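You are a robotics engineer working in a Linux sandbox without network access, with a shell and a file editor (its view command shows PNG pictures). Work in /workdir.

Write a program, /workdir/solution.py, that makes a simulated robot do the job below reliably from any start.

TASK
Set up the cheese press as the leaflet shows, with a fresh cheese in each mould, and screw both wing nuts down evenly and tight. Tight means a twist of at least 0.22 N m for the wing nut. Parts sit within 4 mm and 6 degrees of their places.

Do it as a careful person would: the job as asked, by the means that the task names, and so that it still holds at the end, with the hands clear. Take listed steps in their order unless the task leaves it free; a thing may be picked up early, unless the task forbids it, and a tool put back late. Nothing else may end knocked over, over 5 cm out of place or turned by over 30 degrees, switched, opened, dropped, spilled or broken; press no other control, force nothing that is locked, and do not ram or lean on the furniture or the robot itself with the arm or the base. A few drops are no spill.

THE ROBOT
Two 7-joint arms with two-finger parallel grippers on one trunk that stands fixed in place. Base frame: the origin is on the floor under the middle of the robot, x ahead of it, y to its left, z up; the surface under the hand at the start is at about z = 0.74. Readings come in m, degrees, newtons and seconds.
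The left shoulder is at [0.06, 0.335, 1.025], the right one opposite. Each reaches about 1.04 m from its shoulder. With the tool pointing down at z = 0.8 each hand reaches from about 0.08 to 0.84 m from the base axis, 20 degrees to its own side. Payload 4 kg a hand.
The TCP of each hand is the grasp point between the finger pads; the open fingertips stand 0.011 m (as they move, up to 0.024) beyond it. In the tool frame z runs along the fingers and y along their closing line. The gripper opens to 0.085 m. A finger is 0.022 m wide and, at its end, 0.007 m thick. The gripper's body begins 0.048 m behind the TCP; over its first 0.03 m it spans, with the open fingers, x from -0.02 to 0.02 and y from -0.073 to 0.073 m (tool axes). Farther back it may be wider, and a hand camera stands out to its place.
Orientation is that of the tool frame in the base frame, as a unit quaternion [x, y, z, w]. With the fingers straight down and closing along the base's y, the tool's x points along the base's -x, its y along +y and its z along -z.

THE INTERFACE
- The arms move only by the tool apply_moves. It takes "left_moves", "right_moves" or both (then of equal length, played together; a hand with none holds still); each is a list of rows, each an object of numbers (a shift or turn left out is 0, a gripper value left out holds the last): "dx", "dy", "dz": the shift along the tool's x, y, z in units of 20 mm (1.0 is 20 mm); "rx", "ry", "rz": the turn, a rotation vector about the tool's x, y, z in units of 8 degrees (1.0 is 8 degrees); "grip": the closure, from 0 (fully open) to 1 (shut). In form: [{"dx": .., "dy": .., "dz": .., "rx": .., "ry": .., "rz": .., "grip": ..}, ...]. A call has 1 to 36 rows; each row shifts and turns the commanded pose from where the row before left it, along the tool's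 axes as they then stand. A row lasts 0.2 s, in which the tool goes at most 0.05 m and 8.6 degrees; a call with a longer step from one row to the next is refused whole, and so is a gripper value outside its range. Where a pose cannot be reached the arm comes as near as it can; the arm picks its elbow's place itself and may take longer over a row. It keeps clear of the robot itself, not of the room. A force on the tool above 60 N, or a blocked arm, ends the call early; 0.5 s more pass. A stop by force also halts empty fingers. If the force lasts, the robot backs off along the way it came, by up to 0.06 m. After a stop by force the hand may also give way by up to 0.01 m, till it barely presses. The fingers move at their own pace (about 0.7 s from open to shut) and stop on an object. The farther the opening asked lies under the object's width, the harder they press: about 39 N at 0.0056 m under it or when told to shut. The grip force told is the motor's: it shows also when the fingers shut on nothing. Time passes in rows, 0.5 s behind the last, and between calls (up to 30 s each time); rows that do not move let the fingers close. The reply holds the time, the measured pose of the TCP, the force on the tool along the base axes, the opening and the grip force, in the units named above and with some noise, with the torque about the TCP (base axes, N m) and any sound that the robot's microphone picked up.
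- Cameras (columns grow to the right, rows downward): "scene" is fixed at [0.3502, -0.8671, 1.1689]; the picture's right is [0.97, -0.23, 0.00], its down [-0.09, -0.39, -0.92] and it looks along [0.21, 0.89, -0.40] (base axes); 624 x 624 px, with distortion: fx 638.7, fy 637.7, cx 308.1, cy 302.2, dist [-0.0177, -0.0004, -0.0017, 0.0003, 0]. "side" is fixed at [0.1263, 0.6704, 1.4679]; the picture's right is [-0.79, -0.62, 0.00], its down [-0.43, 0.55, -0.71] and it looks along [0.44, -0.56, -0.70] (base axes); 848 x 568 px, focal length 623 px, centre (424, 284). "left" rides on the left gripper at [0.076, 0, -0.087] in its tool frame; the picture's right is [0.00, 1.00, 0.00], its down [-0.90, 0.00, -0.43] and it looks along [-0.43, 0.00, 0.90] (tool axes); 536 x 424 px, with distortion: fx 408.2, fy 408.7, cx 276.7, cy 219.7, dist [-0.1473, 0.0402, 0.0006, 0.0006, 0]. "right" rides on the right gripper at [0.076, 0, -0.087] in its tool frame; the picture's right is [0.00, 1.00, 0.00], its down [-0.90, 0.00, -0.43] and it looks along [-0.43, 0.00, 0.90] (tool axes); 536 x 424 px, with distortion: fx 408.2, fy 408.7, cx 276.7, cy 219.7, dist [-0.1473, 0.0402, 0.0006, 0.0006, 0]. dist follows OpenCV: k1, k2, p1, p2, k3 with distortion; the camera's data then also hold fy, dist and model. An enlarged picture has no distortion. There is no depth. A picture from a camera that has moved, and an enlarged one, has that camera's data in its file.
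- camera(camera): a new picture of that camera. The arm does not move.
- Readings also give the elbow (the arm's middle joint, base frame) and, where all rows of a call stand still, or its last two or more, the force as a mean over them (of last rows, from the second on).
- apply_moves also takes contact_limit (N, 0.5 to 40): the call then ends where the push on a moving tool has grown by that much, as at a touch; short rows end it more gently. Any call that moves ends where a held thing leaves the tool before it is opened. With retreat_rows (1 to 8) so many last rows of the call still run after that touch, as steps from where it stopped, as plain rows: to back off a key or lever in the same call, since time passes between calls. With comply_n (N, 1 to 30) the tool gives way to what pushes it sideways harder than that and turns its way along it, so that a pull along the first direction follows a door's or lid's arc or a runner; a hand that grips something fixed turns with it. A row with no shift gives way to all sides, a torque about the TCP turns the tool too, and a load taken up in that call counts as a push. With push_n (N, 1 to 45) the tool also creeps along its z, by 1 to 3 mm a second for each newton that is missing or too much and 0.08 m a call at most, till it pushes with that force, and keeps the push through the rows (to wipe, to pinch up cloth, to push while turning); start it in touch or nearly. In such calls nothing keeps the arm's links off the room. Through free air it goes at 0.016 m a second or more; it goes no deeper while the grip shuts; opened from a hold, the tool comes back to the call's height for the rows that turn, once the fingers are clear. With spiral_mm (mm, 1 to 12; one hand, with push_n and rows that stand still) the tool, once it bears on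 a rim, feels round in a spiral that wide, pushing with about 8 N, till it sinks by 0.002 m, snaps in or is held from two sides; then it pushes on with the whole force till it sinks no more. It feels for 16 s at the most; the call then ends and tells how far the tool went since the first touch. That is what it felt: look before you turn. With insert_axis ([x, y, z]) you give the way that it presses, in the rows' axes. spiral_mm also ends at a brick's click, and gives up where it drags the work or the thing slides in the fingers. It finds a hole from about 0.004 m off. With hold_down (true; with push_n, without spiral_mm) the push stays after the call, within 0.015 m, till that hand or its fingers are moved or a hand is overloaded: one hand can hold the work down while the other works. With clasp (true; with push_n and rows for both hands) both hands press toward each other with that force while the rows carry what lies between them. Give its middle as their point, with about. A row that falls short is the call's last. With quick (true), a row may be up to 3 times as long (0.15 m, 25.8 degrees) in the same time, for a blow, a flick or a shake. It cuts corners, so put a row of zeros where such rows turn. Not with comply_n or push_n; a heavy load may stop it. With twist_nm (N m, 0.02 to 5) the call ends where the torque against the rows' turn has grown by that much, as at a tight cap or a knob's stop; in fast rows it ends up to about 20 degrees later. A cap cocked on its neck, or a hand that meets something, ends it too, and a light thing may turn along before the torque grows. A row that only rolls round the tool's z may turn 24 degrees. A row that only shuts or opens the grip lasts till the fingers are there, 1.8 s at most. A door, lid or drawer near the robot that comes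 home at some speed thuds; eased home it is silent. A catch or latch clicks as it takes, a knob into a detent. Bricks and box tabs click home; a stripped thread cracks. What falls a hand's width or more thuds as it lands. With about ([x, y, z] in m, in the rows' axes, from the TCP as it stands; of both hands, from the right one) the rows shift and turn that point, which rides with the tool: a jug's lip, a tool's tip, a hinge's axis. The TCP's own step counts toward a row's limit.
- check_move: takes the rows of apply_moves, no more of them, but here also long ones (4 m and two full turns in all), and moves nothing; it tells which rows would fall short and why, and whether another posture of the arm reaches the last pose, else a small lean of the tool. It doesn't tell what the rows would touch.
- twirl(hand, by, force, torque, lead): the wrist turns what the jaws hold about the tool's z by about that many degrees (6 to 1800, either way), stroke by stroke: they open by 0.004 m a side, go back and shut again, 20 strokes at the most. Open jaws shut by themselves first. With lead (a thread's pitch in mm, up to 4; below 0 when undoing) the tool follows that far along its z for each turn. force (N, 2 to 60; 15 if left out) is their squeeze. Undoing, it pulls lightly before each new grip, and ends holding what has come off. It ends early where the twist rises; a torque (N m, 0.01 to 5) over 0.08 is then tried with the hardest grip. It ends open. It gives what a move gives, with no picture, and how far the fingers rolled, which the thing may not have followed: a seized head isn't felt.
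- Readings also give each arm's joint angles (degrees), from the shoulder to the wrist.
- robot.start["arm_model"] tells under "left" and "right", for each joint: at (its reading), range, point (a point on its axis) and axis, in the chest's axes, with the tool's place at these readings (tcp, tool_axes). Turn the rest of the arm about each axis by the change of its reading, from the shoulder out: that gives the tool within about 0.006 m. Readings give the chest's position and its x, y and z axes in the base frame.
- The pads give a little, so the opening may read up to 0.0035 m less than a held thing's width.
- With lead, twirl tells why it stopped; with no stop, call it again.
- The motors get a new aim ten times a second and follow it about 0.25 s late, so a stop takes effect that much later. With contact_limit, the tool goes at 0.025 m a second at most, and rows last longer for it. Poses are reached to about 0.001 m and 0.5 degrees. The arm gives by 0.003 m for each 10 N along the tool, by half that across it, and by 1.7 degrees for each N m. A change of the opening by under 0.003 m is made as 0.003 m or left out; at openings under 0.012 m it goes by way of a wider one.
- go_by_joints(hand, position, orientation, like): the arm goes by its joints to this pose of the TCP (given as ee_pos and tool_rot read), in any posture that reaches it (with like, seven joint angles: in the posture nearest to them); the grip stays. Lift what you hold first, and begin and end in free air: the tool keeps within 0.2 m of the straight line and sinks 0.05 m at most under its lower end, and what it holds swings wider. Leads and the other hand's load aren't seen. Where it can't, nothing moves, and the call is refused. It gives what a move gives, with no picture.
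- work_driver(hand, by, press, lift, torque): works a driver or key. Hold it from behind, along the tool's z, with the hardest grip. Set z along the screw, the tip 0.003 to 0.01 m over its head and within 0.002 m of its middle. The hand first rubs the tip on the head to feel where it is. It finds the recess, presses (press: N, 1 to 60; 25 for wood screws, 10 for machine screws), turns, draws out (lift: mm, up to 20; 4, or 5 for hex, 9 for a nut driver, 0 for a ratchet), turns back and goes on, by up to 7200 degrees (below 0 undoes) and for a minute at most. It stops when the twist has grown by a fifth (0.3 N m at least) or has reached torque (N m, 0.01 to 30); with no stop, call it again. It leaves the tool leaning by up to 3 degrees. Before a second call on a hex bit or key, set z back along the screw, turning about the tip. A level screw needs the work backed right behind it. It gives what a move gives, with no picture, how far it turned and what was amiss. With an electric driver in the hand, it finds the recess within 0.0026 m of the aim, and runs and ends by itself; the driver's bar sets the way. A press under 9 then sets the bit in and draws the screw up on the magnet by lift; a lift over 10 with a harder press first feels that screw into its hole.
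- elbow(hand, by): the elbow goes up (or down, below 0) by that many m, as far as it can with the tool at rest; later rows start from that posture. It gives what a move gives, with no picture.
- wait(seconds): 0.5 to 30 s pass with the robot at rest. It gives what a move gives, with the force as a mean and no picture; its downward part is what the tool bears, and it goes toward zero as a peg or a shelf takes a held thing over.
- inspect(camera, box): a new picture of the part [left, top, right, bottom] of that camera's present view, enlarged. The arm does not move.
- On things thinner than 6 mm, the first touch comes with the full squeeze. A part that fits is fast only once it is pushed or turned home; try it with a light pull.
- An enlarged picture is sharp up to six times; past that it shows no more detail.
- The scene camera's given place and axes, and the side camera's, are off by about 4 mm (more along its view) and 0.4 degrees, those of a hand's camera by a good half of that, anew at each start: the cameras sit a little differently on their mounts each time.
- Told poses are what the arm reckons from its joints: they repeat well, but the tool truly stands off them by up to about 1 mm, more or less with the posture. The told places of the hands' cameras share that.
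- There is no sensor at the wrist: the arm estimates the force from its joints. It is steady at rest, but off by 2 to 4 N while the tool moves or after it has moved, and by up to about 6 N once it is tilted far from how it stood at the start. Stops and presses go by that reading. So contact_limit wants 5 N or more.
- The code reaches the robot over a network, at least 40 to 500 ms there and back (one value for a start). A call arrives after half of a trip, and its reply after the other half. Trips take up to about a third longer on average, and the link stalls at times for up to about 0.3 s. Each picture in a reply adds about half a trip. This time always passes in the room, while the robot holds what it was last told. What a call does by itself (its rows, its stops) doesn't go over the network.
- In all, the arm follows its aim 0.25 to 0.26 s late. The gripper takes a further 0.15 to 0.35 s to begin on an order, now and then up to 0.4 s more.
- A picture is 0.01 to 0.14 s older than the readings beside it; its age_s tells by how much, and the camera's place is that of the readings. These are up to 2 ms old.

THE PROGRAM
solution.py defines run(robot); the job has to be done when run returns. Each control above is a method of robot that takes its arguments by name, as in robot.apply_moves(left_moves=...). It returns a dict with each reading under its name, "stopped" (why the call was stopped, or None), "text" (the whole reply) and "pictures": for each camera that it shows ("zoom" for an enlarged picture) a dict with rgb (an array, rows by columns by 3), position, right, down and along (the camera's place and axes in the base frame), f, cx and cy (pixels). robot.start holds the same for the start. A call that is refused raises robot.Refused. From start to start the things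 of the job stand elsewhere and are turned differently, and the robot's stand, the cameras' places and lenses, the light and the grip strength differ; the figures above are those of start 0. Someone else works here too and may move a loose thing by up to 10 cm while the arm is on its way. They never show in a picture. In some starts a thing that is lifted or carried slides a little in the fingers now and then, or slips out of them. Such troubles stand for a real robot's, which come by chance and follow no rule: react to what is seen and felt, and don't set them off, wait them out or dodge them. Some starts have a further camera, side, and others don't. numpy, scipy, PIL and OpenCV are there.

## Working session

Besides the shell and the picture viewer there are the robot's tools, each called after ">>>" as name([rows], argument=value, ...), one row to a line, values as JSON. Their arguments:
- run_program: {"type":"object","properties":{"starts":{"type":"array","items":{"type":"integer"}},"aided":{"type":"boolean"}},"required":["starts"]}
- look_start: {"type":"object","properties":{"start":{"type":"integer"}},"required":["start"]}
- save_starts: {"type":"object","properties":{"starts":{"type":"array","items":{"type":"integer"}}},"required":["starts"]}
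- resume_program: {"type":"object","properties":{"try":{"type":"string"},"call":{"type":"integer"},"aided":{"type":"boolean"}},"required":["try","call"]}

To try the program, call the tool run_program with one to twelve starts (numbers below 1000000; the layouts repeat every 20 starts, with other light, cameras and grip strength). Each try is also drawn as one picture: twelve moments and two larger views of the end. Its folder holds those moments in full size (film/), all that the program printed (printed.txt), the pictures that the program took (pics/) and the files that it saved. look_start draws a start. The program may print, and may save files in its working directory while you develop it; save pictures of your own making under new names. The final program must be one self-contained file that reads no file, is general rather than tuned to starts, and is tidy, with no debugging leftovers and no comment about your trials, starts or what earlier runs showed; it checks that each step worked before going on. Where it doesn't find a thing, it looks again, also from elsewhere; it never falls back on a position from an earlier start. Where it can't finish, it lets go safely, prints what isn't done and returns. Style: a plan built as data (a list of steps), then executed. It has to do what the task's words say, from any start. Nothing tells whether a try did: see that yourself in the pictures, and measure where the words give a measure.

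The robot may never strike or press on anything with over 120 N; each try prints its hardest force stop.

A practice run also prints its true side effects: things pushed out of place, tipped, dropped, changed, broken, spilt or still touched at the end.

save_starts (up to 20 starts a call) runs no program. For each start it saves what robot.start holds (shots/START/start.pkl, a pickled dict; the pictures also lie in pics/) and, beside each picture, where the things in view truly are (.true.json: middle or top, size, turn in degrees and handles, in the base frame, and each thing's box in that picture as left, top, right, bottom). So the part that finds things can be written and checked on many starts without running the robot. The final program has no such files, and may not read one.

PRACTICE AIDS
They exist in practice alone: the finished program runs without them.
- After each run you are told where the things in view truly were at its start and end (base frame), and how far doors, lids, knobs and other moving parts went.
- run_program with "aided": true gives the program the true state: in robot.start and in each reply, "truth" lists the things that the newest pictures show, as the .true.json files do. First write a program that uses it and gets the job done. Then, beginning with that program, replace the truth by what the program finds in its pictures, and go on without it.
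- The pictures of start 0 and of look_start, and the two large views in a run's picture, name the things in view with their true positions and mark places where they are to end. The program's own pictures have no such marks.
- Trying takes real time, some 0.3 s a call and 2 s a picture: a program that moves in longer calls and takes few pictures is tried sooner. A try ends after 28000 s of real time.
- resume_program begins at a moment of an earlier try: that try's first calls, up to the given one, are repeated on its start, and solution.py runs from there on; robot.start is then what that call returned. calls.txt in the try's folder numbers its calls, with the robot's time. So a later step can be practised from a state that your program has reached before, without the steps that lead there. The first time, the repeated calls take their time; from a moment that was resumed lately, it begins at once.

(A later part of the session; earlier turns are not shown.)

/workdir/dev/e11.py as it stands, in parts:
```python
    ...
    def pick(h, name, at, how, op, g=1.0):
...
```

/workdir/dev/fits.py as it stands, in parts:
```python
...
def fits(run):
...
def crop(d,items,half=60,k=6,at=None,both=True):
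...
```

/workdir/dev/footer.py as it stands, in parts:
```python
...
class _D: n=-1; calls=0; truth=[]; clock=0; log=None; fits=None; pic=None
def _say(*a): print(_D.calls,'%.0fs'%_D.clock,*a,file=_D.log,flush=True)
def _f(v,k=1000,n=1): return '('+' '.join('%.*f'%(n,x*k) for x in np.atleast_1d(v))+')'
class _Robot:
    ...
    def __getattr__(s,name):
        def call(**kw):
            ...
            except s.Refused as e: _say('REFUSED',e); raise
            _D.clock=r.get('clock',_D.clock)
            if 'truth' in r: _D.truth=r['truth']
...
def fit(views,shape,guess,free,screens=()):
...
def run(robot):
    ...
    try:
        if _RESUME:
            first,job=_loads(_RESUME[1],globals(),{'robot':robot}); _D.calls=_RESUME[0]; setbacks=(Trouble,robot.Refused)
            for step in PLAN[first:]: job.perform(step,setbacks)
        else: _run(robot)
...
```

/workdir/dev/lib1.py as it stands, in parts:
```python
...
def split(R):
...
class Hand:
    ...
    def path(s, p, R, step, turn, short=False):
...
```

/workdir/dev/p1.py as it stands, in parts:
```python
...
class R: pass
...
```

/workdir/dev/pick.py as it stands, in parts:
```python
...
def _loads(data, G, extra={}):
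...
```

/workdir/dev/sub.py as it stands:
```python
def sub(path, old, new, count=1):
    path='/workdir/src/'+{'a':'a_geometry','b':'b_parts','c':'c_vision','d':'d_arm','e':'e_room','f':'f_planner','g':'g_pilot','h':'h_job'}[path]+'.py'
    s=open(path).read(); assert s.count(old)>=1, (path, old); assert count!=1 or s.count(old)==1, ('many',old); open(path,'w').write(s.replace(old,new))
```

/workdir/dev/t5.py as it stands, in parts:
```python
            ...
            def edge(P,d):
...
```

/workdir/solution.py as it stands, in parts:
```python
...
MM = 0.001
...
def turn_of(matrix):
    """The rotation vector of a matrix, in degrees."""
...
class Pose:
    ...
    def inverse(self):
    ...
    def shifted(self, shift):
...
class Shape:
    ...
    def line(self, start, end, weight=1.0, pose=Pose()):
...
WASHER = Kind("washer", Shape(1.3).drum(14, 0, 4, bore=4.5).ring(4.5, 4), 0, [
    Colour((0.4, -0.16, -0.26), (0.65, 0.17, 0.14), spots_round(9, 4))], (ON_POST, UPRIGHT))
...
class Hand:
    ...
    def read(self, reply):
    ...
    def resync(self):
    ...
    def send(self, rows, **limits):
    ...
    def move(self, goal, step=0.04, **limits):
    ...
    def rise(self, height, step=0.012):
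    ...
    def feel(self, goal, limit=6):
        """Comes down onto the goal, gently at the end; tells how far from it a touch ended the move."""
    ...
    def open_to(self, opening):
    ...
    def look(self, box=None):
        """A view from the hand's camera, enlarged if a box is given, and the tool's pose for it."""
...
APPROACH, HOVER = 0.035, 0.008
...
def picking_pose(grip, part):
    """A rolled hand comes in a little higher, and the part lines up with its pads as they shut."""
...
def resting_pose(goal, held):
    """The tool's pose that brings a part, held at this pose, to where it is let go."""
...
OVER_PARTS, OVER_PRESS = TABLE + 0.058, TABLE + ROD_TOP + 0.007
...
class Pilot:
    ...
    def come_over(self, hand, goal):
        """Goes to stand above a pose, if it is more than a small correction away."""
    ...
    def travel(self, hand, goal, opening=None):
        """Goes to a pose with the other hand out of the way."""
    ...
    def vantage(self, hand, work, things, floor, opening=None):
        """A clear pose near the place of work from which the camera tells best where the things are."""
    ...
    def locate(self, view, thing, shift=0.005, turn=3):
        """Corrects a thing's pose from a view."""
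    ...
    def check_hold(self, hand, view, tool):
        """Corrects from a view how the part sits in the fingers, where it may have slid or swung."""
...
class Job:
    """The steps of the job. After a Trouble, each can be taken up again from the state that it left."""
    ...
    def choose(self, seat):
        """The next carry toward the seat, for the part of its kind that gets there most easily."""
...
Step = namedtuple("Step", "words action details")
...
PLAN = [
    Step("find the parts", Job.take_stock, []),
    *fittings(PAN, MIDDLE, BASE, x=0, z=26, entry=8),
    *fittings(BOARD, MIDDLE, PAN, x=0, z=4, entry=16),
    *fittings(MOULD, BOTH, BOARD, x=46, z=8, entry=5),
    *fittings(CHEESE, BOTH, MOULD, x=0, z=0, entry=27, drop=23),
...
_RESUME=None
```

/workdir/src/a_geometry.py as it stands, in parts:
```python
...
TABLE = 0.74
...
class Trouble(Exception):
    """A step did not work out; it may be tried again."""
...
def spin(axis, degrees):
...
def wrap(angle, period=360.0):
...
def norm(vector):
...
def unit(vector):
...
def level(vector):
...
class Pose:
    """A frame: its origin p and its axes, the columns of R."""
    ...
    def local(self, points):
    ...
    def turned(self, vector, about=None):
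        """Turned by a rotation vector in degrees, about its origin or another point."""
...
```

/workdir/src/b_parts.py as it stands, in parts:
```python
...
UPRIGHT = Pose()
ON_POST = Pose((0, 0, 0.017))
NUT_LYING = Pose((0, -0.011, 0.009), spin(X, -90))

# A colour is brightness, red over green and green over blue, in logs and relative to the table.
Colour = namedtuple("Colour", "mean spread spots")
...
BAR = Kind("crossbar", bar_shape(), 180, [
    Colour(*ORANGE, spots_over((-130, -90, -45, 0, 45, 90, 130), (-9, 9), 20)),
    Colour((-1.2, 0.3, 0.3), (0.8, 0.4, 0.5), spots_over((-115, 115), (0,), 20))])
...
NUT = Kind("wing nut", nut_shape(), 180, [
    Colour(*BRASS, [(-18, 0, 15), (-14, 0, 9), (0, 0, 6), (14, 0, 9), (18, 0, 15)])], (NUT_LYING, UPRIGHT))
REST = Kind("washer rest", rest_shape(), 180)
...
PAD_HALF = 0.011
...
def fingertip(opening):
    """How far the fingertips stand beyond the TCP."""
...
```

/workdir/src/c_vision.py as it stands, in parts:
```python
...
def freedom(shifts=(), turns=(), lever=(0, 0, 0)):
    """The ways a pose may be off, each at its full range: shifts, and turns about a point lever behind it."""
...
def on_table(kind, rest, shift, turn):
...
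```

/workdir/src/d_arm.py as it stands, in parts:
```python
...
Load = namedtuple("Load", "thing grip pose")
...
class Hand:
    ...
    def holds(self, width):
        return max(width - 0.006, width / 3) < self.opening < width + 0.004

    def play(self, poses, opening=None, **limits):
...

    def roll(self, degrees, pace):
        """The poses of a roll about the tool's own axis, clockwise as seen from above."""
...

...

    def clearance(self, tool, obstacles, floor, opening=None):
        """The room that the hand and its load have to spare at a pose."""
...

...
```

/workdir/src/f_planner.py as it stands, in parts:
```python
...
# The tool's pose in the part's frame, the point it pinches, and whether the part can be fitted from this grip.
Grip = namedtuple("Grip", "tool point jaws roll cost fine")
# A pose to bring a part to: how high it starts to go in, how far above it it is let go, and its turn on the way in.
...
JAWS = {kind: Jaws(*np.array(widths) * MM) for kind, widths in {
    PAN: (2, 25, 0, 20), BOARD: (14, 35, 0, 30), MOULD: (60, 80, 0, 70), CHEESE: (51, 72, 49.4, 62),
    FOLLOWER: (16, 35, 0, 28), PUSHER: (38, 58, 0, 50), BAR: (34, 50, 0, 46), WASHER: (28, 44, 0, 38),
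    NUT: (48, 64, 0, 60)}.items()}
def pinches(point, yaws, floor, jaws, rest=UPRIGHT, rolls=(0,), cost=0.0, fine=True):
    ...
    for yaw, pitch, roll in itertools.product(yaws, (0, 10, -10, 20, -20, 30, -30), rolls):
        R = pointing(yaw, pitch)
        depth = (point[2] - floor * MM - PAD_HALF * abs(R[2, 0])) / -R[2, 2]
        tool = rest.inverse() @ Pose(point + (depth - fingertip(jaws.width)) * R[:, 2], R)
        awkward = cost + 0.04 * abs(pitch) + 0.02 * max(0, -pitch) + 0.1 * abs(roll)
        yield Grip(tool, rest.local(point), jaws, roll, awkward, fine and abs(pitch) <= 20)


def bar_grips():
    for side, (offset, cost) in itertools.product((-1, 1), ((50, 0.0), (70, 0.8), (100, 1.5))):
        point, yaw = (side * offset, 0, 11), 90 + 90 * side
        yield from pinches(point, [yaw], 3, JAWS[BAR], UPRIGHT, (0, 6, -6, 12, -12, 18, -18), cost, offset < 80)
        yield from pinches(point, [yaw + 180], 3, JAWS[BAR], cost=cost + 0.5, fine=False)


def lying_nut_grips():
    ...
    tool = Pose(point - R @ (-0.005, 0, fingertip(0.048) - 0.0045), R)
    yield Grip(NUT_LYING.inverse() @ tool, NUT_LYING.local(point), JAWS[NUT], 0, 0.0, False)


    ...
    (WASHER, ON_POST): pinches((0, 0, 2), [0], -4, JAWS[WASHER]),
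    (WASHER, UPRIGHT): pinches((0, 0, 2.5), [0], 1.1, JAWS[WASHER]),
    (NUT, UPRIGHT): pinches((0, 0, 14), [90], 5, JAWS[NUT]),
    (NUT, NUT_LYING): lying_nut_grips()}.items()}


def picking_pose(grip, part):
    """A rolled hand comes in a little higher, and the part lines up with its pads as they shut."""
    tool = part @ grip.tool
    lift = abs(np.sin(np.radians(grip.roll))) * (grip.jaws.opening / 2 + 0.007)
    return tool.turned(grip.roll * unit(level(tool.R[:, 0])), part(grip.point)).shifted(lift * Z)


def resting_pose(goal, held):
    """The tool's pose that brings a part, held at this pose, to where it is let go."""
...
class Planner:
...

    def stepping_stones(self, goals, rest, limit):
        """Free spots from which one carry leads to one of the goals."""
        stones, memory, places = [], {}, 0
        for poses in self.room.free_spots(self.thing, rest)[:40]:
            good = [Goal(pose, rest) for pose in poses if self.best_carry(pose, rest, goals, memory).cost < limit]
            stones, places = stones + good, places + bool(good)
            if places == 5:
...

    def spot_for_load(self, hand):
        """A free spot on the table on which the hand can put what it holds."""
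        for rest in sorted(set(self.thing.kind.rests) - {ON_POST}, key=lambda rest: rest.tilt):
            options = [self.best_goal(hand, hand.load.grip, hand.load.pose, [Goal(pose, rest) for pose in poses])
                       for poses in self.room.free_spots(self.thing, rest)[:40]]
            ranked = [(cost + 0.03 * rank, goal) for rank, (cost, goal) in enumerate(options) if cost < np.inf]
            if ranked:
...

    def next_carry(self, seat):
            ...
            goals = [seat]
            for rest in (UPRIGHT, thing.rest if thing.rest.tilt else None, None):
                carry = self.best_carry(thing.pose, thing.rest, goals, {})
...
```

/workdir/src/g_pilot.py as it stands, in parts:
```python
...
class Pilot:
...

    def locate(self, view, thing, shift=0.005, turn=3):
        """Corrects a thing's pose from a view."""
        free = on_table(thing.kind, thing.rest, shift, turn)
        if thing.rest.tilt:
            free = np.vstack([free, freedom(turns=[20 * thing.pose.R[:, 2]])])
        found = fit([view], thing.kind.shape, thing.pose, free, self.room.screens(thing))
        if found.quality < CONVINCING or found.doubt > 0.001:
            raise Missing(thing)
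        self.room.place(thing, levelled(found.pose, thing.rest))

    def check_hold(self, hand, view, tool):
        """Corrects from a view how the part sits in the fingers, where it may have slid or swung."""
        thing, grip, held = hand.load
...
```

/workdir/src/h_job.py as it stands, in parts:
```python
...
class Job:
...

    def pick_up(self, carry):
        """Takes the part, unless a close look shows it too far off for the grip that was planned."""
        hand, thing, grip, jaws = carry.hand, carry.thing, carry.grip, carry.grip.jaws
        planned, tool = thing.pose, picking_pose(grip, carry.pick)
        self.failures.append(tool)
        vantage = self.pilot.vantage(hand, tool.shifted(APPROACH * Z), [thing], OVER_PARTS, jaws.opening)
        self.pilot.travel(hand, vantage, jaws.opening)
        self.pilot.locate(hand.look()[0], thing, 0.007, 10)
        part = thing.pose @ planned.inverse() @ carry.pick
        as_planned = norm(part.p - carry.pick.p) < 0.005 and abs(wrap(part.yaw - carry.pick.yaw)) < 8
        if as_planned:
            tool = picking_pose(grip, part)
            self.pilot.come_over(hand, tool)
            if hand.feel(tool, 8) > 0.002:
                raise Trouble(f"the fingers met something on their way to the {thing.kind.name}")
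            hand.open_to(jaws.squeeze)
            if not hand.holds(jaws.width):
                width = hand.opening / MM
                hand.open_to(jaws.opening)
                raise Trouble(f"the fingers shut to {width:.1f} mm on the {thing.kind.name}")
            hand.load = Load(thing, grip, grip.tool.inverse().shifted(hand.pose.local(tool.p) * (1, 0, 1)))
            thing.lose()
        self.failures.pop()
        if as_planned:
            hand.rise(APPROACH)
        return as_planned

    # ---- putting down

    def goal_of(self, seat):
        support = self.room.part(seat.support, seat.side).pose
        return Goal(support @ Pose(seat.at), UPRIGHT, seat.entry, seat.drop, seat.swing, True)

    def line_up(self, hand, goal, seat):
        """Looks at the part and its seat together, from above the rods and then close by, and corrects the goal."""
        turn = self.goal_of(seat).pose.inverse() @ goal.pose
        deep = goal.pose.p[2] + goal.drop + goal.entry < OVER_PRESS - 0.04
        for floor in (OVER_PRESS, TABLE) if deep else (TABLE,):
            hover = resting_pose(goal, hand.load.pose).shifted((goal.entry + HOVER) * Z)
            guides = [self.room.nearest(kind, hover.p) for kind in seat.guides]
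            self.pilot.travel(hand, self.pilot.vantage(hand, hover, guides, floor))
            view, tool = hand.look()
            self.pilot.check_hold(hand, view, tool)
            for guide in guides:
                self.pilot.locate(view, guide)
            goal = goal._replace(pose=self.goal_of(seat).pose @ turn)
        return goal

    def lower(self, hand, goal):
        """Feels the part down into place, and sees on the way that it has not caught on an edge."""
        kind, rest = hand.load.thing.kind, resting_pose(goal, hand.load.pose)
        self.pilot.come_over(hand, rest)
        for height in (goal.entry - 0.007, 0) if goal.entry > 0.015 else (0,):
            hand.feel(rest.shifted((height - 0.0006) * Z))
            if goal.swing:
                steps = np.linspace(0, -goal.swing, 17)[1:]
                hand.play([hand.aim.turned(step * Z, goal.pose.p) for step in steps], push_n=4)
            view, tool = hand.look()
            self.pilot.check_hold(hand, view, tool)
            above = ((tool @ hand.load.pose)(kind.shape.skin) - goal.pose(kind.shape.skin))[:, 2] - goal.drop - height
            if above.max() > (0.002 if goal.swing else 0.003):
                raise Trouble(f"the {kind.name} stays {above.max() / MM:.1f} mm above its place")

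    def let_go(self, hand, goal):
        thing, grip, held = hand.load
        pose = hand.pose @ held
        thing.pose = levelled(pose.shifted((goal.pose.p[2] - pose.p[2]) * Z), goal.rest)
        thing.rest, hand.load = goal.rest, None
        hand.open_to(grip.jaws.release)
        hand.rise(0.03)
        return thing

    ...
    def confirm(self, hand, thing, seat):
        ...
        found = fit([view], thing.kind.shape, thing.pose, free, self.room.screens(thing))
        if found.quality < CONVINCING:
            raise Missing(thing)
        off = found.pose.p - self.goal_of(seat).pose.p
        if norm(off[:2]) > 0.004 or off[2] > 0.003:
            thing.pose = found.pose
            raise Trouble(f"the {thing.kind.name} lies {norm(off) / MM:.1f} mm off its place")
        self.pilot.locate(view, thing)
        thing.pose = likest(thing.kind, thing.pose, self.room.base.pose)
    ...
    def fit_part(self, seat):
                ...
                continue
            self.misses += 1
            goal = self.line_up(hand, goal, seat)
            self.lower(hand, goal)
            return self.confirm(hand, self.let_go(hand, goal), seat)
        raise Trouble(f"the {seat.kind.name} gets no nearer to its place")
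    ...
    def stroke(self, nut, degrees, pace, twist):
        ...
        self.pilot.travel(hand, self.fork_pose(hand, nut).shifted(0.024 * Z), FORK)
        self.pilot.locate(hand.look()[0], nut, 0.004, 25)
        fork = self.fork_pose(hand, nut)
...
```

```bash
cd /workdir; cat > dev/build.py <<'E'
import sys, glob, base64, zlib
src=''.join(open(f).read() for f in sorted(glob.glob('/workdir/src/*.py')))
a=dict(x.split('=') for x in sys.argv[1:] if '=' in x)
if 'final' not in sys.argv:
    resume={}
    for item in filter(None,a.get('resume','').split(',')):
        run,call=item.split(':'); line=[l for l in open(f'/workdir/runs/{run}/calls.txt') if l.split()[0]==call][0]
        resume[float(line.split()[1])]=(int(call),base64.b64encode(zlib.compress(open(f'/workdir/runs/{run}/state_{call}.pkl','rb').read())))
    src+='\n'+open('/workdir/dev/pick.py').read()+open('/workdir/dev/footer.py').read()+'_STOP=%s\n_RESUME=%r\n'%(a.get('stop',99),resume)
    if 'extra' in a: src+=open(a['extra']).read()
compile(src,'s','exec'); open('/workdir/solution.py','w').write(src)
E
python - <<'E'
s=open('/workdir/dev/footer.py').read()
s=s.replace("""        if _RESUME:
            first,job=_loads(_RESUME[1],globals(),{'robot':robot}); _D.calls=_RESUME[0]; setbacks=(Trouble,robot.Refused)
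""","""        if _RESUME and robot.start['clock']>1:
            import zlib,base64; _D.calls,blob=_RESUME[min(_RESUME,key=lambda c:abs(c-robot.start['clock']))]; _D.truth=robot.start.get('truth',[])
            first,job=_loads(zlib.decompress(base64.b64decode(blob)),globals(),{'robot':robot}); setbacks=(Trouble,robot.Refused)
""")
s=s.replace("_D.clock=r.get('clock',_D.clock)","_D.clock=r.get('clock',_D.clock); _D.reply=r")
open('/workdir/dev/footer.py','w').write(s)
E
cat > dev/x1.py <<'E'

def _cheese(job):
    seat=_P[5].details[0]; c=job.choose(seat); hand,thing=c.hand,c.thing
    tool=picking_pose(c.grip,c.pick); planned=thing.pose
    job.pilot.travel(hand,job.pilot.vantage(hand,tool.shifted(APPROACH*Z),[thing],OVER_PARTS,.072),.072)
    for w in (.0495,.060,.0495,.055,.0495,.053,.0495,.072,.0495,.072):
        hand.open_to(w); _say('air',w,hand.opening,hand.squeeze)
    job.pilot.locate(hand.look()[0],thing,.007,10); tool=picking_pose(c.grip,thing.pose@planned.inverse()@c.pick); job.pilot.come_over(hand,tool); hand.feel(tool,8)
    for w in (50.5,50.2,49.9,49.9,49.9,49.6,49.6,49.6,49.3,49.3,49.3,49.0,49.0,48.7,48.7,48.4,48.1):
        hand.open_to(w*MM); a=(hand.opening,hand.squeeze); hand.read(hand.robot.wait(seconds=.5)); _say('cheese',w,*a,hand.opening,hand.squeeze); hand.open_to(.056)
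    raise _Stop
def _lower(self,hand,goal):
    kind,rest=hand.load.thing.kind,resting_pose(goal,hand.load.pose)
    if kind is not WASHER: return _lower0(self,hand,goal)
    self.pilot.come_over(hand,rest)
    for off in ((0,0),(.002,0),(0,-.003),(-.002,.002)):
        hand.move(rest.shifted((*off,goal.entry+.002)),.005)
        down=hand.aim.R.T@-Z
        hand.send([{}]*2,push_n=5,spiral_mm=4,insert_axis=[float(v) for v in down]); hand.resync()
        _say('spiral',off,'at',_f(hand.pose.p-rest.p),_f(turn_of(hand.pose.R@rest.R.T),1),hand.force,_D.reply['text'][:260].replace('\n',' '))
        self.pilot.check_hold(hand,*hand.look())
        hand.rise(.018,.006)
    raise _Stop
_P=list(PLAN); PLAN[5]=Step('x',_cheese,[]); _lower0=Job.lower; Job.lower=_lower
E
python dev/build.py resume=023_start10:94,023_start3:227 extra=dev/x1.py; ls runs/023_start10/state* runs/023_start3/state_227.pkl
```

```text
runs/023_start10/state_28.pkl
runs/023_start10/state_45.pkl
runs/023_start10/state_63.pkl
runs/023_start10/state_79.pkl
runs/023_start10/state_94.pkl
runs/023_start3/state_227.pkl
```

>>> resume_program(try="023_start10", call=94, aided=true)

```text
start 10: the program ran to its end; ended at 303 s after 64 calls; force stops 0; side effects: none; picture: runs/024_start10/film.png
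truly, at the start (base frame, m): cheese press base middle [0.461, 0.017, 0.819], turned -92.0 degrees; whey pan middle [0.297, 0.094, 0.75], turned -86.0 degrees; draining board middle [0.306, -0.156, 0.758], turned -91.0 degrees; cheese mould middle [0.291, 0.25, 0.765], turned -169.0 degrees; fresh cheese middle [0.589, 0.157, 0.762], turned -4.0 degrees; follower middle [0.545, 0.302, 0.755], turned -87.0 degrees; pusher block middle [0.376, -0.396, 0.755], turned -174.0 degrees; washer middle [0.433, -0.182, 0.759], turned -92.0 degrees; cheese mould middle [0.385, 0.27, 0.765], turned -97.0 degrees; fresh cheese middle [0.317, 0.442, 0.762], turned -127.0 degrees; follower middle [0.406, 0.427, 0.755], turned 21.0 degrees; pusher block middle [0.283, -0.33, 0.755], turned 173.0 degrees; washer middle [0.431, -0.232, 0.759], turned -92.0 degrees; crossbar middle [0.597, -0.159, 0.75], turned -99.0 degrees; wing nut middle [0.395, -0.328, 0.749], turned -120.0 degrees; wing nut middle [0.512, -0.203, 0.749], turned 11.0 degrees
truly, at the end (base frame, m): cheese press base middle [0.461, 0.017, 0.819], turned -92.0 degrees; whey pan middle [0.461, 0.017, 0.776], turned -92.0 degrees; draining board middle [0.461, 0.017, 0.788], turned -92.0 degrees; cheese mould middle [0.463, 0.062, 0.803], turned 146.0 degrees; fresh cheese middle [0.59, 0.157, 0.762], turned -4.0 degrees; follower middle [0.545, 0.302, 0.755], turned -87.0 degrees; pusher block middle [0.376, -0.396, 0.755], turned -174.0 degrees; washer middle [0.433, -0.182, 0.759], turned -92.0 degrees; cheese mould middle [0.459, -0.03, 0.803], turned -146.0 degrees; fresh cheese middle [0.317, 0.442, 0.762], turned -127.0 degrees; follower middle [0.406, 0.427, 0.755], turned 21.0 degrees; pusher block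 middle [0.283, -0.33, 0.755], turned 173.0 degrees; washer middle [0.431, -0.232, 0.759], turned -92.0 degrees; crossbar middle [0.597, -0.159, 0.75], turned -99.0 degrees; wing nut middle [0.395, -0.328, 0.749], turned -120.0 degrees; wing nut middle [0.512, -0.203, 0.749], turned 11.0 degrees
```

>>> resume_program(try="023_start3", call=227, aided=true)

```text
start 3: the program ran to its end; ended at 575 s after 24 calls; force stops 0; side effects: cp washer1 is still touched; picture: runs/025_start3/film.png
truly, at the start (base frame, m): cheese press base middle [0.645, 0.058, 0.819], turned -104.0 degrees; whey pan middle [0.466, 0.171, 0.75], turned -89.0 degrees; draining board middle [0.478, -0.038, 0.758], turned -92.0 degrees; cheese mould middle [0.473, 0.335, 0.765], turned 106.0 degrees; fresh cheese middle [0.566, 0.324, 0.762], turned 105.0 degrees; follower middle [0.707, 0.281, 0.755], turned 134.0 degrees; pusher block middle [0.498, -0.275, 0.755], turned 63.0 degrees; washer middle [0.58, -0.184, 0.759], turned -104.0 degrees; cheese mould middle [0.411, 0.478, 0.765], turned -75.0 degrees; fresh cheese middle [0.552, 0.467, 0.762], turned -109.0 degrees; follower middle [0.718, 0.431, 0.755], turned -52.0 degrees; pusher block middle [0.484, -0.176, 0.755], turned -62.0 degrees; washer middle [0.568, -0.233, 0.759], turned -104.0 degrees; crossbar middle [0.528, -0.377, 0.75], turned -9.0 degrees; wing nut middle [0.816, -0.134, 0.749], turned -77.0 degrees; wing nut middle [0.751, -0.188, 0.749], turned -75.0 degrees
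truly, at the end (base frame, m): cheese press base middle [0.645, 0.058, 0.819], turned -104.0 degrees; whey pan middle [0.646, 0.058, 0.776], turned -104.0 degrees; draining board middle [0.646, 0.059, 0.788], turned -104.0 degrees; cheese mould middle [0.636, 0.014, 0.803], turned 107.0 degrees; fresh cheese middle [0.635, 0.013, 0.8], turned 45.0 degrees; follower middle [0.636, 0.015, 0.837], turned 76.0 degrees; pusher block middle [0.659, 0.103, 0.849], turned 79.0 degrees; washer middle [0.58, -0.184, 0.759], turned -104.0 degrees; cheese mould middle [0.658, 0.103, 0.803], turned -58.0 degrees; fresh cheese middle [0.658, 0.103, 0.8], turned -121.0 degrees; follower middle [0.659, 0.103, 0.837], turned -79.0 degrees; pusher block middle [0.637, 0.015, 0.849], turned -44.0 degrees; washer middle [0.617, -0.054, 0.904], turned -80.0 degrees; crossbar middle [0.647, 0.059, 0.874], turned -104.0 degrees; wing nut middle [0.816, -0.134, 0.749], turned -77.0 degrees; wing nut middle [0.751, -0.188, 0.749], turned -75.0 degrees
```

```bash
cd /workdir; cat runs/024_start10/log.txt | cut -c1-150; cat runs/025_start3/log.txt | cut -c1-420
```

```text
96 220s air 0.0495 0.0496 0.1
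97 221s air 0.06 0.06 0.1
98 222s air 0.0495 0.0496 0.1
99 224s air 0.055 0.0548 0.0
100 225s air 0.0495 0.0496 0.0
101 226s air 0.053 0.0528 0.1
102 228s air 0.0495 0.0496 0.2
103 229s air 0.072 0.0716 0.0
104 230s air 0.0495 0.0496 0.1
105 232s air 0.072 0.0716 0.1
106 232s    #0 locate cheese q 0.57 seen 1.06 doubt 0.15 dist 191 moved (-2.8 -0.2 0.0) (0.0 0.0 0.0) err(0.2 -0.6 1.0) tilt 0.0/0
107 236s    feel off (-0.6 0.2 -0.4) rot (-0.2 0.0 -0.1) F [-3.5 -0.1  0. ]
109 239s cheese 50.5 0.0508 0.1 0.0508 0.1
112 243s cheese 50.2 0.05 0.1 0.05 0.9
115 247s cheese 49.9 0.05 0.1 0.05 0.0
118 250s cheese 49.9 0.05 0.1 0.05 0.1
121 254s cheese 49.9 0.05 0.0 0.05 0.0
124 258s cheese 49.6 0.05 2.3 0.05 1.2
127 262s cheese 49.6 0.05 0.1 0.05 0.4
130 266s cheese 49.6 0.05 0.1 0.05 0.0
133 270s cheese 49.3 0.05 1.9 0.05 2.3
136 273s cheese 49.3 0.05 2.8 0.05 2.1
139 278s cheese 49.3 0.05 2.7 0.05 2.6
142 282s cheese 49.0 0.05 2.7 0.05 2.5
145 286s cheese 49.0 0.05 2.4 0.05 3.0
148 290s cheese 48.7 0.05 2.8 0.05 3.2
151 293s cheese 48.7 0.05 2.5 0.05 2.3
154 298s cheese 48.4 0.0496 5.3 0.0496 5.4
157 302s cheese 48.1 0.0496 6.8 0.0496 6.8
227 0s  pick washer right cost 0.5 (570 -231 776) yaw -165 lean 0 -> (618 -54 909) yaw -149 lean 0 fine
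229 524s    #0 locate washer q 0.77 seen 0.87 doubt 0.16 dist 169 moved (-1.3 -0.8 0.0) (0.0 0.0 0.0) err(1.1 1.3 0.0) tilt 0.0/0
230 528s    feel off (0.3 0.1 0.4) rot (-0.3 -0.0 0.1) F [-0.9 -0.8 -1.9]
232 532s    held 0.0269 30.7
234 536s    #1 check_hold washer q 0.72 seen 0.70 doubt 0.60 dist 128 moved (-1.2 -0.7 0.1) (0.1 -0.2 0.0) err(1.5 0.3 -0.0) tilt 0.7/0
234 536s    #1 check_hold washer q 0.73 seen 0.70 doubt 1.49 dist 128 moved (-1.4 -0.8 -0.2) (0.1 -0.2 0.0) err(1.3 0.2 -0.3) tilt 0.6/0
234 536s    #1 locate crossbar q 0.57 seen 0.33 doubt 0.42 dist 171 moved (0.7 -0.3 0.0) (0.0 0.0 -0.1) err(1.5 0.9 0.0) dyaw -0.2 tilt 0.0/0
234 536s    #1 locate rod q 0.60 seen 1.51 doubt 0.25 dist 124 moved (0.9 1.5 0.0) (0.0 0.0 0.0) err(2.0 0.7 -0.0)
237 544s    stop stopped in row 2 (right hand): it sank and bears again, or is held from two sides F [-1.7, -1.1, 0.7] Tz -0.06
237 544s spiral (0, 0) at (-0.3 -0.4 -2.9) (0.3 0.0 0.0) [-1.7 -1.1  0.7] clock: 543.8 left_ee_pos: [0.3799, 0.4389, 1.0603] left_tool_rot: [1.0, 0.001, 0.0, 0.0] left_ft_force: [-2.6, -0.1, -0.9] left_mean force: [-2.68, -0.08, -0.89] left_ft_torque: [-0.06, -0.37, -0.1] left_grip_width: 0.0285 left_finger_force: 0.0 left_joint ang
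238 544s    #2 check_hold washer q 0.76 seen 0.59 doubt 0.61 dist 129 moved (-0.1 -0.0 0.5) (-0.5 0.9 0.0) err(1.8 1.3 0.2) tilt 0.8/2
238 544s    #2 check_hold washer q 0.81 seen 0.44 doubt 1.79 dist 129 moved (-0.2 -0.1 0.4) (-1.2 2.0 0.0) err(1.7 1.2 0.1) tilt 2.0/2
241 554s    stop stopped in row 2 (right hand): it sank and bears again, or is held from two sides F [-1.4, -1.6, 0.0] Tz 0.05
241 554s spiral (0.002, 0) at (-0.7 0.1 -3.2) (0.5 -0.2 0.1) [-1.4 -1.6  0. ] clock: 553.5 left_ee_pos: [0.3799, 0.4389, 1.0603] left_tool_rot: [1.0, 0.001, 0.0, 0.0] left_ft_force: [-2.7, -0.1, -0.9] left_mean force: [-2.71, -0.12, -0.89] left_ft_torque: [-0.07, -0.37, -0.1] left_grip_width: 0.0285 left_finger_force: 0.1 left_joint ang
242 554s    #3 check_hold washer q 0.80 seen 0.58 doubt 0.60 dist 129 moved (0.0 0.0 0.2) (-0.2 0.4 0.0) err(1.6 0.7 0.0) tilt 1.1/2
242 554s    #3 check_hold washer q 0.81 seen 0.44 doubt 1.80 dist 129 moved (-0.0 -0.0 0.1) (-0.5 0.9 0.0) err(1.5 0.7 -0.1) tilt 1.6/2
245 564s    stop stopped in row 2 (right hand): it sank and bears again, or is held from two sides F [-2.2, -0.4, -0.8] Tz -0.07
245 564s spiral (0, -0.003) at (-1.6 -0.2 -3.6) (0.3 0.0 0.1) [-2.2 -0.4 -0.8] clock: 563.6 left_ee_pos: [0.3799, 0.4389, 1.0603] left_tool_rot: [1.0, 0.001, 0.0, 0.0] left_ft_force: [-2.7, -0.1, -0.9] left_mean force: [-2.77, -0.1, -0.89] left_ft_torque: [-0.06, -0.37, -0.1] left_grip_width: 0.0285 left_finger_force: 0.1 left_joint angl
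246 564s    #4 check_hold washer q 0.82 seen 0.54 doubt 0.60 dist 128 moved (0.0 -0.1 0.0) (-0.1 0.1 0.0) err(1.5 0.4 0.8) tilt 1.4/2
246 564s    #4 check_hold washer q 0.81 seen 0.57 doubt 1.57 dist 128 moved (-0.1 -0.1 -0.1) (-0.2 0.4 0.0) err(1.4 0.4 0.7) tilt 1.7/2
249 572s    stop stopped in row 2 (right hand): it sank and bears again, or is held from two sides F [-2.6, -0.2, 0.7] Tz 0.0
249 572s spiral (-0.002, 0.002) at (-1.1 -1.3 -3.8) (0.4 -0.0 0.1) [-2.6 -0.2  0.7] clock: 572.4 left_ee_pos: [0.3799, 0.4389, 1.0603] left_tool_rot: [1.0, 0.001, 0.0, 0.0] left_ft_force: [-2.8, -0.1, -0.9] left_mean force: [-2.79, -0.08, -0.85] left_ft_torque: [-0.06, -0.38, -0.11] left_grip_width: 0.0285 left_finger_force: 0.1 left_joint an
250 572s    #5 check_hold washer q 0.80 seen 0.57 doubt 0.60 dist 128 moved (-0.0 0.1 -0.0) (-0.0 0.0 0.0) err(0.9 0.4 0.2) tilt 1.2/2
250 572s    #5 check_hold washer q 0.81 seen 0.43 doubt 1.82 dist 128 moved (0.0 0.1 0.1) (0.0 -0.1 -0.0) err(0.9 0.5 0.2) tilt 1.1/2
```

```bash
cd /workdir
python - <<'E'
import sys; sys.path.insert(0,'/workdir/dev')
from sub import sub
sub('b','''NUT_LYING = Pose((0, -0.011, 0.009), spin(X, -90))
''','''NUT_LYING = Pose((0, -0.011, 0.009), spin(X, -90))
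NUT_SLUMPED = Pose((0, -0.0096, 0.0139), spin(X, -121.5))
''')
sub('b','(NUT_LYING, UPRIGHT))','(NUT_LYING, NUT_SLUMPED, UPRIGHT))')
# hand
sub('d','''        return max(width - 0.006, width / 3) < self.opening < width + 0.004
''','''        return max(width - 0.006, width / 3) < self.opening < width + 0.004 and self.squeeze > 0.5
''')
sub('d','''    def roll(self, degrees, pace):''','''    def wriggle(self):
        """Presses straight down and feels round in a spiral till the held part sinks."""
        self.send([{}, {}], push_n=5, spiral_mm=4, insert_axis=(-self.aim.R[2]).tolist())
        self.resync()

    def roll(self, degrees, pace):''')
sub('d','''    def clearance(self, tool''','''    def grasp(self, jaws):
        """Shuts the fingers on a part; on a soft one a little tighter each time, till they just bear."""
        self.open_to(jaws.squeeze)
        for tighter in (0.0004, 0.0008, 0.0012) if jaws.squeeze else ():
            if self.squeeze < 2:
                self.open_to(jaws.width + 0.004)
                self.open_to(jaws.squeeze - tighter)
        return self.holds(jaws.width)

    def clearance(self, tool''')
# planner
sub('f','Grip = namedtuple("Grip", "tool point jaws roll cost fine")','Grip = namedtuple("Grip", "tool point jaws cost fine")')
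sub('f','CHEESE: (51, 72, 49.4, 62)','CHEESE: (51, 72, 49.6, 62)')
sub('f','BAR: (34, 50, 0, 46)','BAR: (34, 47, 0, 45)')
sub('f','''        R = pointing(yaw, pitch)
        depth = (point[2] - floor * MM - PAD_HALF * abs(R[2, 0])) / -R[2, 2]
        tool = rest.inverse() @ Pose(point + (depth - fingertip(jaws.width)) * R[:, 2], R)
        awkward = cost + 0.04 * abs(pitch) + 0.02 * max(0, -pitch) + 0.1 * abs(roll)
        yield Grip(tool, rest.local(point), jaws, roll, awkward, fine and abs(pitch) <= 20)
''','''        R = spin(spin(Z, yaw)[:, 0], roll) @ pointing(yaw, pitch)
        corner = PAD_HALF * abs(R[2, 0]) + (jaws.opening / 2 + 0.007) * abs(R[2, 1])
        depth = (point[2] - floor * MM - corner) / -R[2, 2]
        tool = rest.inverse() @ Pose(point + (depth - fingertip(jaws.width)) * R[:, 2], R)
        awkward = cost + 0.04 * abs(pitch) + 0.02 * max(0, -pitch) + 0.1 * abs(roll)
        if depth > 0:
            yield Grip(tool, rest.local(point), jaws, awkward, fine and abs(pitch) <= 20 and not roll)
''')
sub('f','''        point, yaw = (side * offset, 0, 11), 90 + 90 * side
        yield from pinches(point, [yaw], 3, JAWS[BAR], UPRIGHT, (0, 6, -6, 12, -12, 18, -18), cost, offset < 80)
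        yield from pinches(point, [yaw + 180], 3, JAWS[BAR], cost=cost + 0.5, fine=False)
''','''        point, yaw = (side * offset, 0, 13), 90 + 90 * side
        yield from pinches(point, [yaw], 2.5, JAWS[BAR], UPRIGHT, (0, 7, -7, 14, -14), cost, offset < 80)
        yield from pinches(point, [yaw + 180], 2.5, JAWS[BAR], UPRIGHT, (0, 7, -7, 14, -14), cost + 0.5, False)
''')
sub('f','JAWS[NUT], 0, 0.0, False)','JAWS[NUT], 0.0, False)')
sub('f','pinches((0, 0, 2.5), [0], 1.1, JAWS[WASHER])','pinches((0, 0, 3.5), [0], 1.1, JAWS[WASHER])')
sub('f','''    (NUT, NUT_LYING): lying''','''    (NUT, NUT_SLUMPED): pinches((0, 7.5, 6), (90, 270), 1.4, JAWS[NUT], NUT_SLUMPED, fine=False),
    (NUT, NUT_LYING): lying''')
sub('f','''def picking_pose(grip, part):
    """A rolled hand comes in a little higher, and the part lines up with its pads as they shut."""
    tool = part @ grip.tool
    lift = abs(np.sin(np.radians(grip.roll))) * (grip.jaws.opening / 2 + 0.007)
    return tool.turned(grip.roll * unit(level(tool.R[:, 0])), part(grip.point)).shifted(lift * Z)


''','')
sub('f','tool = picking_pose(grip, part)','tool = part @ grip.tool')
sub('f','''    def stepping_stones(self, goals, rest, limit):
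        """Free spots from which one carry leads to one of the goals."""
        stones, memory, places = [], {}, 0
        for poses in self.room.free_spots(self.thing, rest)[:40]:
            good = [Goal(pose, rest) for pose in poses if self.best_carry(pose, rest, goals, memory).cost < limit]
''','''    def free_spots(self, rest):
        """Goals on the table, place by place. The fingers reach below a washer, so it is let go higher."""
        drop = 0.0055 if self.thing.kind is WASHER else 0.0
        return [[Goal(pose, rest, drop=drop) for pose in poses] for poses in self.room.free_spots(self.thing, rest)[:40]]

    def stepping_stones(self, goals, rest, limit):
        """Free spots from which one carry leads to one of the goals."""
        stones, memory, places = [], {}, 0
        for spots in self.free_spots(rest):
            good = [spot for spot in spots if self.best_carry(spot.pose, rest, goals, memory).cost < limit]
''')
sub('f','''        for rest in sorted(set(self.thing.kind.rests) - {ON_POST}, key=lambda rest: rest.tilt):
            options = [self.best_goal(hand, hand.load.grip, hand.load.pose, [Goal(pose, rest) for pose in poses])
                       for poses in self.room.free_spots(self.thing, rest)[:40]]
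''','''        for rest in sorted(set(self.thing.kind.rests) - {ON_POST}, key=lambda rest: rest.tilt):
            options = [self.best_goal(hand, hand.load.grip, hand.load.pose, spots) for spots in self.free_spots(rest)]
''')
sub('f','thing.rest if thing.rest.tilt else None','NUT_LYING if thing.rest.tilt else None')
# pilot
sub('g','''    def locate(self, view, thing, shift=0.005, turn=3):
        """Corrects a thing's pose from a view."""
        free = on_table(thing.kind, thing.rest, shift, turn)
        if thing.rest.tilt:
            free = np.vstack([free, freedom(turns=[20 * thing.pose.R[:, 2]])])
        found = fit([view], thing.kind.shape, thing.pose, free, self.room.screens(thing))
        if found.quality < CONVINCING or found.doubt > 0.001:
            raise Missing(thing)
        self.room.place(thing, levelled(found.pose, thing.rest))
''','''    def locate(self, views, thing, shift=0.005, turn=3):
        """Corrects a thing's pose from views, the newest of which has to show it. Gives the pose as seen."""
        finds, screens = [], self.room.screens(thing)
        for rest in (NUT_LYING, NUT_SLUMPED) if thing.rest.tilt else (thing.rest,):
            guess, free = thing.pose @ thing.rest.inverse() @ rest, on_table(thing.kind, rest, shift, turn)
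            if rest is NUT_LYING:
                free = np.vstack([free, freedom(turns=[20 * guess.R[:, 2]])])
            finds.append((fit(views[-1:], thing.kind.shape, guess, free, screens), rest))
        found, rest = max(finds, key=lambda find: find[0].quality)
        if found.quality < CONVINCING or found.doubt > 0.001:
            raise Missing(thing)
        if len(views) > 1:
            found = fit(views, thing.kind.shape, guess, free, screens)
        thing.rest = rest
        self.room.place(thing, levelled(found.pose, rest))
        return found.pose
''')
sub('g','''        """Corrects from a view how the part sits in the fingers, where it may have slid or swung."""''','''        """Corrects from a view how the part sits in the fingers; tells whether it was made out there."""''')
sub('g','''        if found.quality < CONVINCING:
            raise Trouble(f"the {thing.kind.name} is not made out between the fingers")
        hand.load = hand.load._replace(pose=tool.inverse() @ found.pose)
        view.screens = hand.in_the_way(tool)
''','''        if found.quality > CONVINCING:
            hand.load = hand.load._replace(pose=tool.inverse() @ found.pose)
        view.screens = hand.in_the_way(tool)
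        return found.quality > CONVINCING
''')
# job
s=open('/workdir/src/h_job.py').read()
a=s.index('    def pick_up(self, carry):'); b=s.index('    # ---- putting down')
s=s[:a]+'''    def pick_up(self, carry):
        """Takes the part, unless a close look shows that it does not lie as the grip was planned for."""
        hand, thing, grip, jaws = carry.hand, carry.thing, carry.grip, carry.grip.jaws
        planned, rest, tool = thing.pose, thing.rest, carry.pick @ grip.tool
        self.failures.append(tool)
        vantage = self.pilot.vantage(hand, tool.shifted(APPROACH * Z), [thing], OVER_PARTS, jaws.opening)
        self.pilot.travel(hand, vantage, jaws.opening)
        seen = self.pilot.locate([hand.look()[0]], thing, 0.007, 10)
        part = thing.pose @ planned.inverse() @ carry.pick
        if thing.rest is not rest or norm(part.p - carry.pick.p) > 0.005 or abs(wrap(part.yaw - carry.pick.yaw)) > 8:
            self.failures.pop()
            return False
        tool = part @ grip.tool
        self.pilot.come_over(hand, tool)
        if rest is NUT_LYING and jaws is JAWS[NUT] and abs(seen.R[2, 0]) > 0.1:
            self.level_wings(hand, thing, tool)
            self.failures.pop()
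            return False
        if hand.feel(tool, 8) > 0.002:
            raise Trouble(f"the fingers met something on their way to the {thing.kind.name}")
        if not hand.grasp(jaws):
            width = hand.opening / MM
            hand.open_to(jaws.opening)
            raise Trouble(f"the fingers shut to {width:.1f} mm on the {thing.kind.name}")
        hand.load = Load(thing, grip, grip.tool.inverse().shifted(hand.pose.local(tool.p) * (1, 0, 1)))
        thing.lose()
        self.failures.pop()
        hand.rise(APPROACH)
        return True

    def level_wings(self, hand, nut, tool):
        """A lying nut may roll onto one wing tip: the fingertips press both wings level again."""
        opening = 0.026
        lowest = tool.R @ (-PAD_HALF * np.sign(round(tool.R[2, 0], 2)), 0, fingertip(opening))
        hand.open_to(opening)
        hand.feel(Pose(nut.pose(0.009 * Z) + 0.0015 * Z - lowest, tool.R), 5)
        hand.rise(0.004, 0.001)
        hand.rise(APPROACH)

'''+s[b:]
a=s.index('    def line_up(self'); b=s.index('    def let_go(self')
s=s[:a]+'''    def line_up(self, hand, goal, seat):
        """Looks at the part and its seat together, from above the rods and then close by, and corrects the goal."""
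        turn, views = self.goal_of(seat).pose.inverse() @ goal.pose, []
        deep = goal.pose.p[2] + goal.drop + goal.entry < OVER_PRESS - 0.04
        for floor in (OVER_PRESS, TABLE) if deep else (TABLE,):
            hover = resting_pose(goal, hand.load.pose).shifted((goal.entry + HOVER) * Z)
            guides = [self.room.nearest(kind, hover.p) for kind in seat.guides]
            self.pilot.travel(hand, self.pilot.vantage(hand, hover, guides, floor))
            view, tool = hand.look()
            if not self.pilot.check_hold(hand, view, tool):
                raise Trouble(f"the {seat.kind.name} is not made out between the fingers")
            views.append(view)
            for guide in guides:
                self.pilot.locate(views, guide)
            goal = goal._replace(pose=self.goal_of(seat).pose @ turn)
        return goal

    def lower(self, hand, goal):
        """Feels the part down into place, and sees on the way that it has not caught on an edge."""
        kind, rest = hand.load.thing.kind, resting_pose(goal, hand.load.pose)
        self.pilot.come_over(hand, rest)
        stages = [(goal.entry - 0.007, 0.003), (0, 0.006)] if goal.entry > 0.015 else [(0, 0.003 if goal.fine else 0.006)]
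        for height, allowed in stages:
            if kind is WASHER and goal.fine:
                hand.feel(rest.shifted((goal.entry + 0.002) * Z))
                hand.wriggle()
            else:
                hand.feel(rest.shifted((height - 0.0006) * Z))
            if goal.swing:
                steps, allowed = np.linspace(0, -goal.swing, 17)[1:], 0.002
                hand.play([hand.aim.turned(step * Z, goal.pose.p) for step in steps], push_n=4)
            view, tool = hand.look()
            self.pilot.check_hold(hand, view, tool)
            above = ((tool @ hand.load.pose)(kind.shape.skin) - goal.pose(kind.shape.skin))[:, 2] - goal.drop - height
            if above.max() > allowed:
                raise Trouble(f"the {kind.name} stays {above.max() / MM:.1f} mm above its place")

'''+s[b:]
s=s.replace("self.pilot.locate(view, thing)","self.pilot.locate([view], thing)").replace("self.pilot.locate(hand.look()[0], nut","self.pilot.locate([hand.look()[0]], nut")
s=s.replace('''            self.misses += 1
            goal = self.line_up(hand, goal, seat)
            self.lower(hand, goal)
''','''            nudge = 0.001 * spin(Z, 120 * self.misses)[:, 0] * bool(self.misses)
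            self.misses += 1
            goal = self.line_up(hand, goal, seat)
            self.lower(hand, goal._replace(pose=goal.pose.shifted(nudge)))
''')
open('/workdir/src/h_job.py','w').write(s)
for f in ('footer.py','p1.py'):
    t=open('/workdir/dev/'+f).read(); import re
    t=t.replace('picking_pose(c.grip,c.pick)','c.pick@c.grip.tool'); open('/workdir/dev/'+f,'w').write(t)
E
cat dev/p1.py
```

```text
exec(open('/workdir/dev/load.py').read())
class R: pass
for s in map(int,sys.argv[1:]):
    robot=R(); robot.start=pickle.load(open(f'/workdir/shots/{s}/start.pkl','rb'))
    T={}
    for f in glob.glob(f'/workdir/shots/{s}/pics/*.true.json'):
        for t in json.load(open(f))['things']: T[t['name'],tuple(t['centre'])]=t
    job=Job(robot); room=job.room
    for t in T.values():
        if t['name'] not in KIND: continue
        th=[x for x in room.things if x.kind is KIND[t['name']] and not x.pose][0]; th.pose=truepose(t); th.rest=th.kind.rests[0]
    miss=[t.kind.name for t in room.things if not t.pose and t.kind is not LEAFLET]
    if miss: print(s,'missing',miss); continue
    posts=[t.pose.p for t in room.loose(WASHER)]; room.washer_rest.pose=Pose.flat(*np.mean(posts,0)[:2],TABLE,bearing(posts[0]-posts[1]))
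    room.note_table(); room.add_rods(); out=[]; t0=time.time()
    try:
      for step in PLAN:
        if step.action is not Job.fit_part: continue
        seat=step.details[0]
        for n in range(6):
            t1=time.time(); c=job.choose(seat); dt=time.time()-t1; tool=c.pick@c.grip.tool
            lean=np.degrees(np.arccos(-tool.R[2,2]))
            out.append('%s%s%s:%.1f%s%s'%(c.thing.kind.name[:3] if c.thing.kind not in(PAN,NUT,BOARD) else {PAN:'pan',NUT:'nut',BOARD:'boa'}[c.thing.kind],c.hand.name[0].upper(),'' if c.goal.fine else '~',c.cost%10,'/%d'%round(lean) if lean>1 else '','[%.0fs]'%dt if dt>3 else ''))
            c.thing.pose,c.thing.rest=c.goal.pose,c.goal.rest
            if c.goal.fine: c.thing.pose=likest(c.thing.kind,c.thing.pose,room.base.pose); room.add_to_press(c.thing); break
        else: out.append('LOOP')
    except GiveUp as e: out.append('GIVEUP '+str(e))
    print(s,'%.0fs'%(time.time()-t0),*out,flush=True)
```

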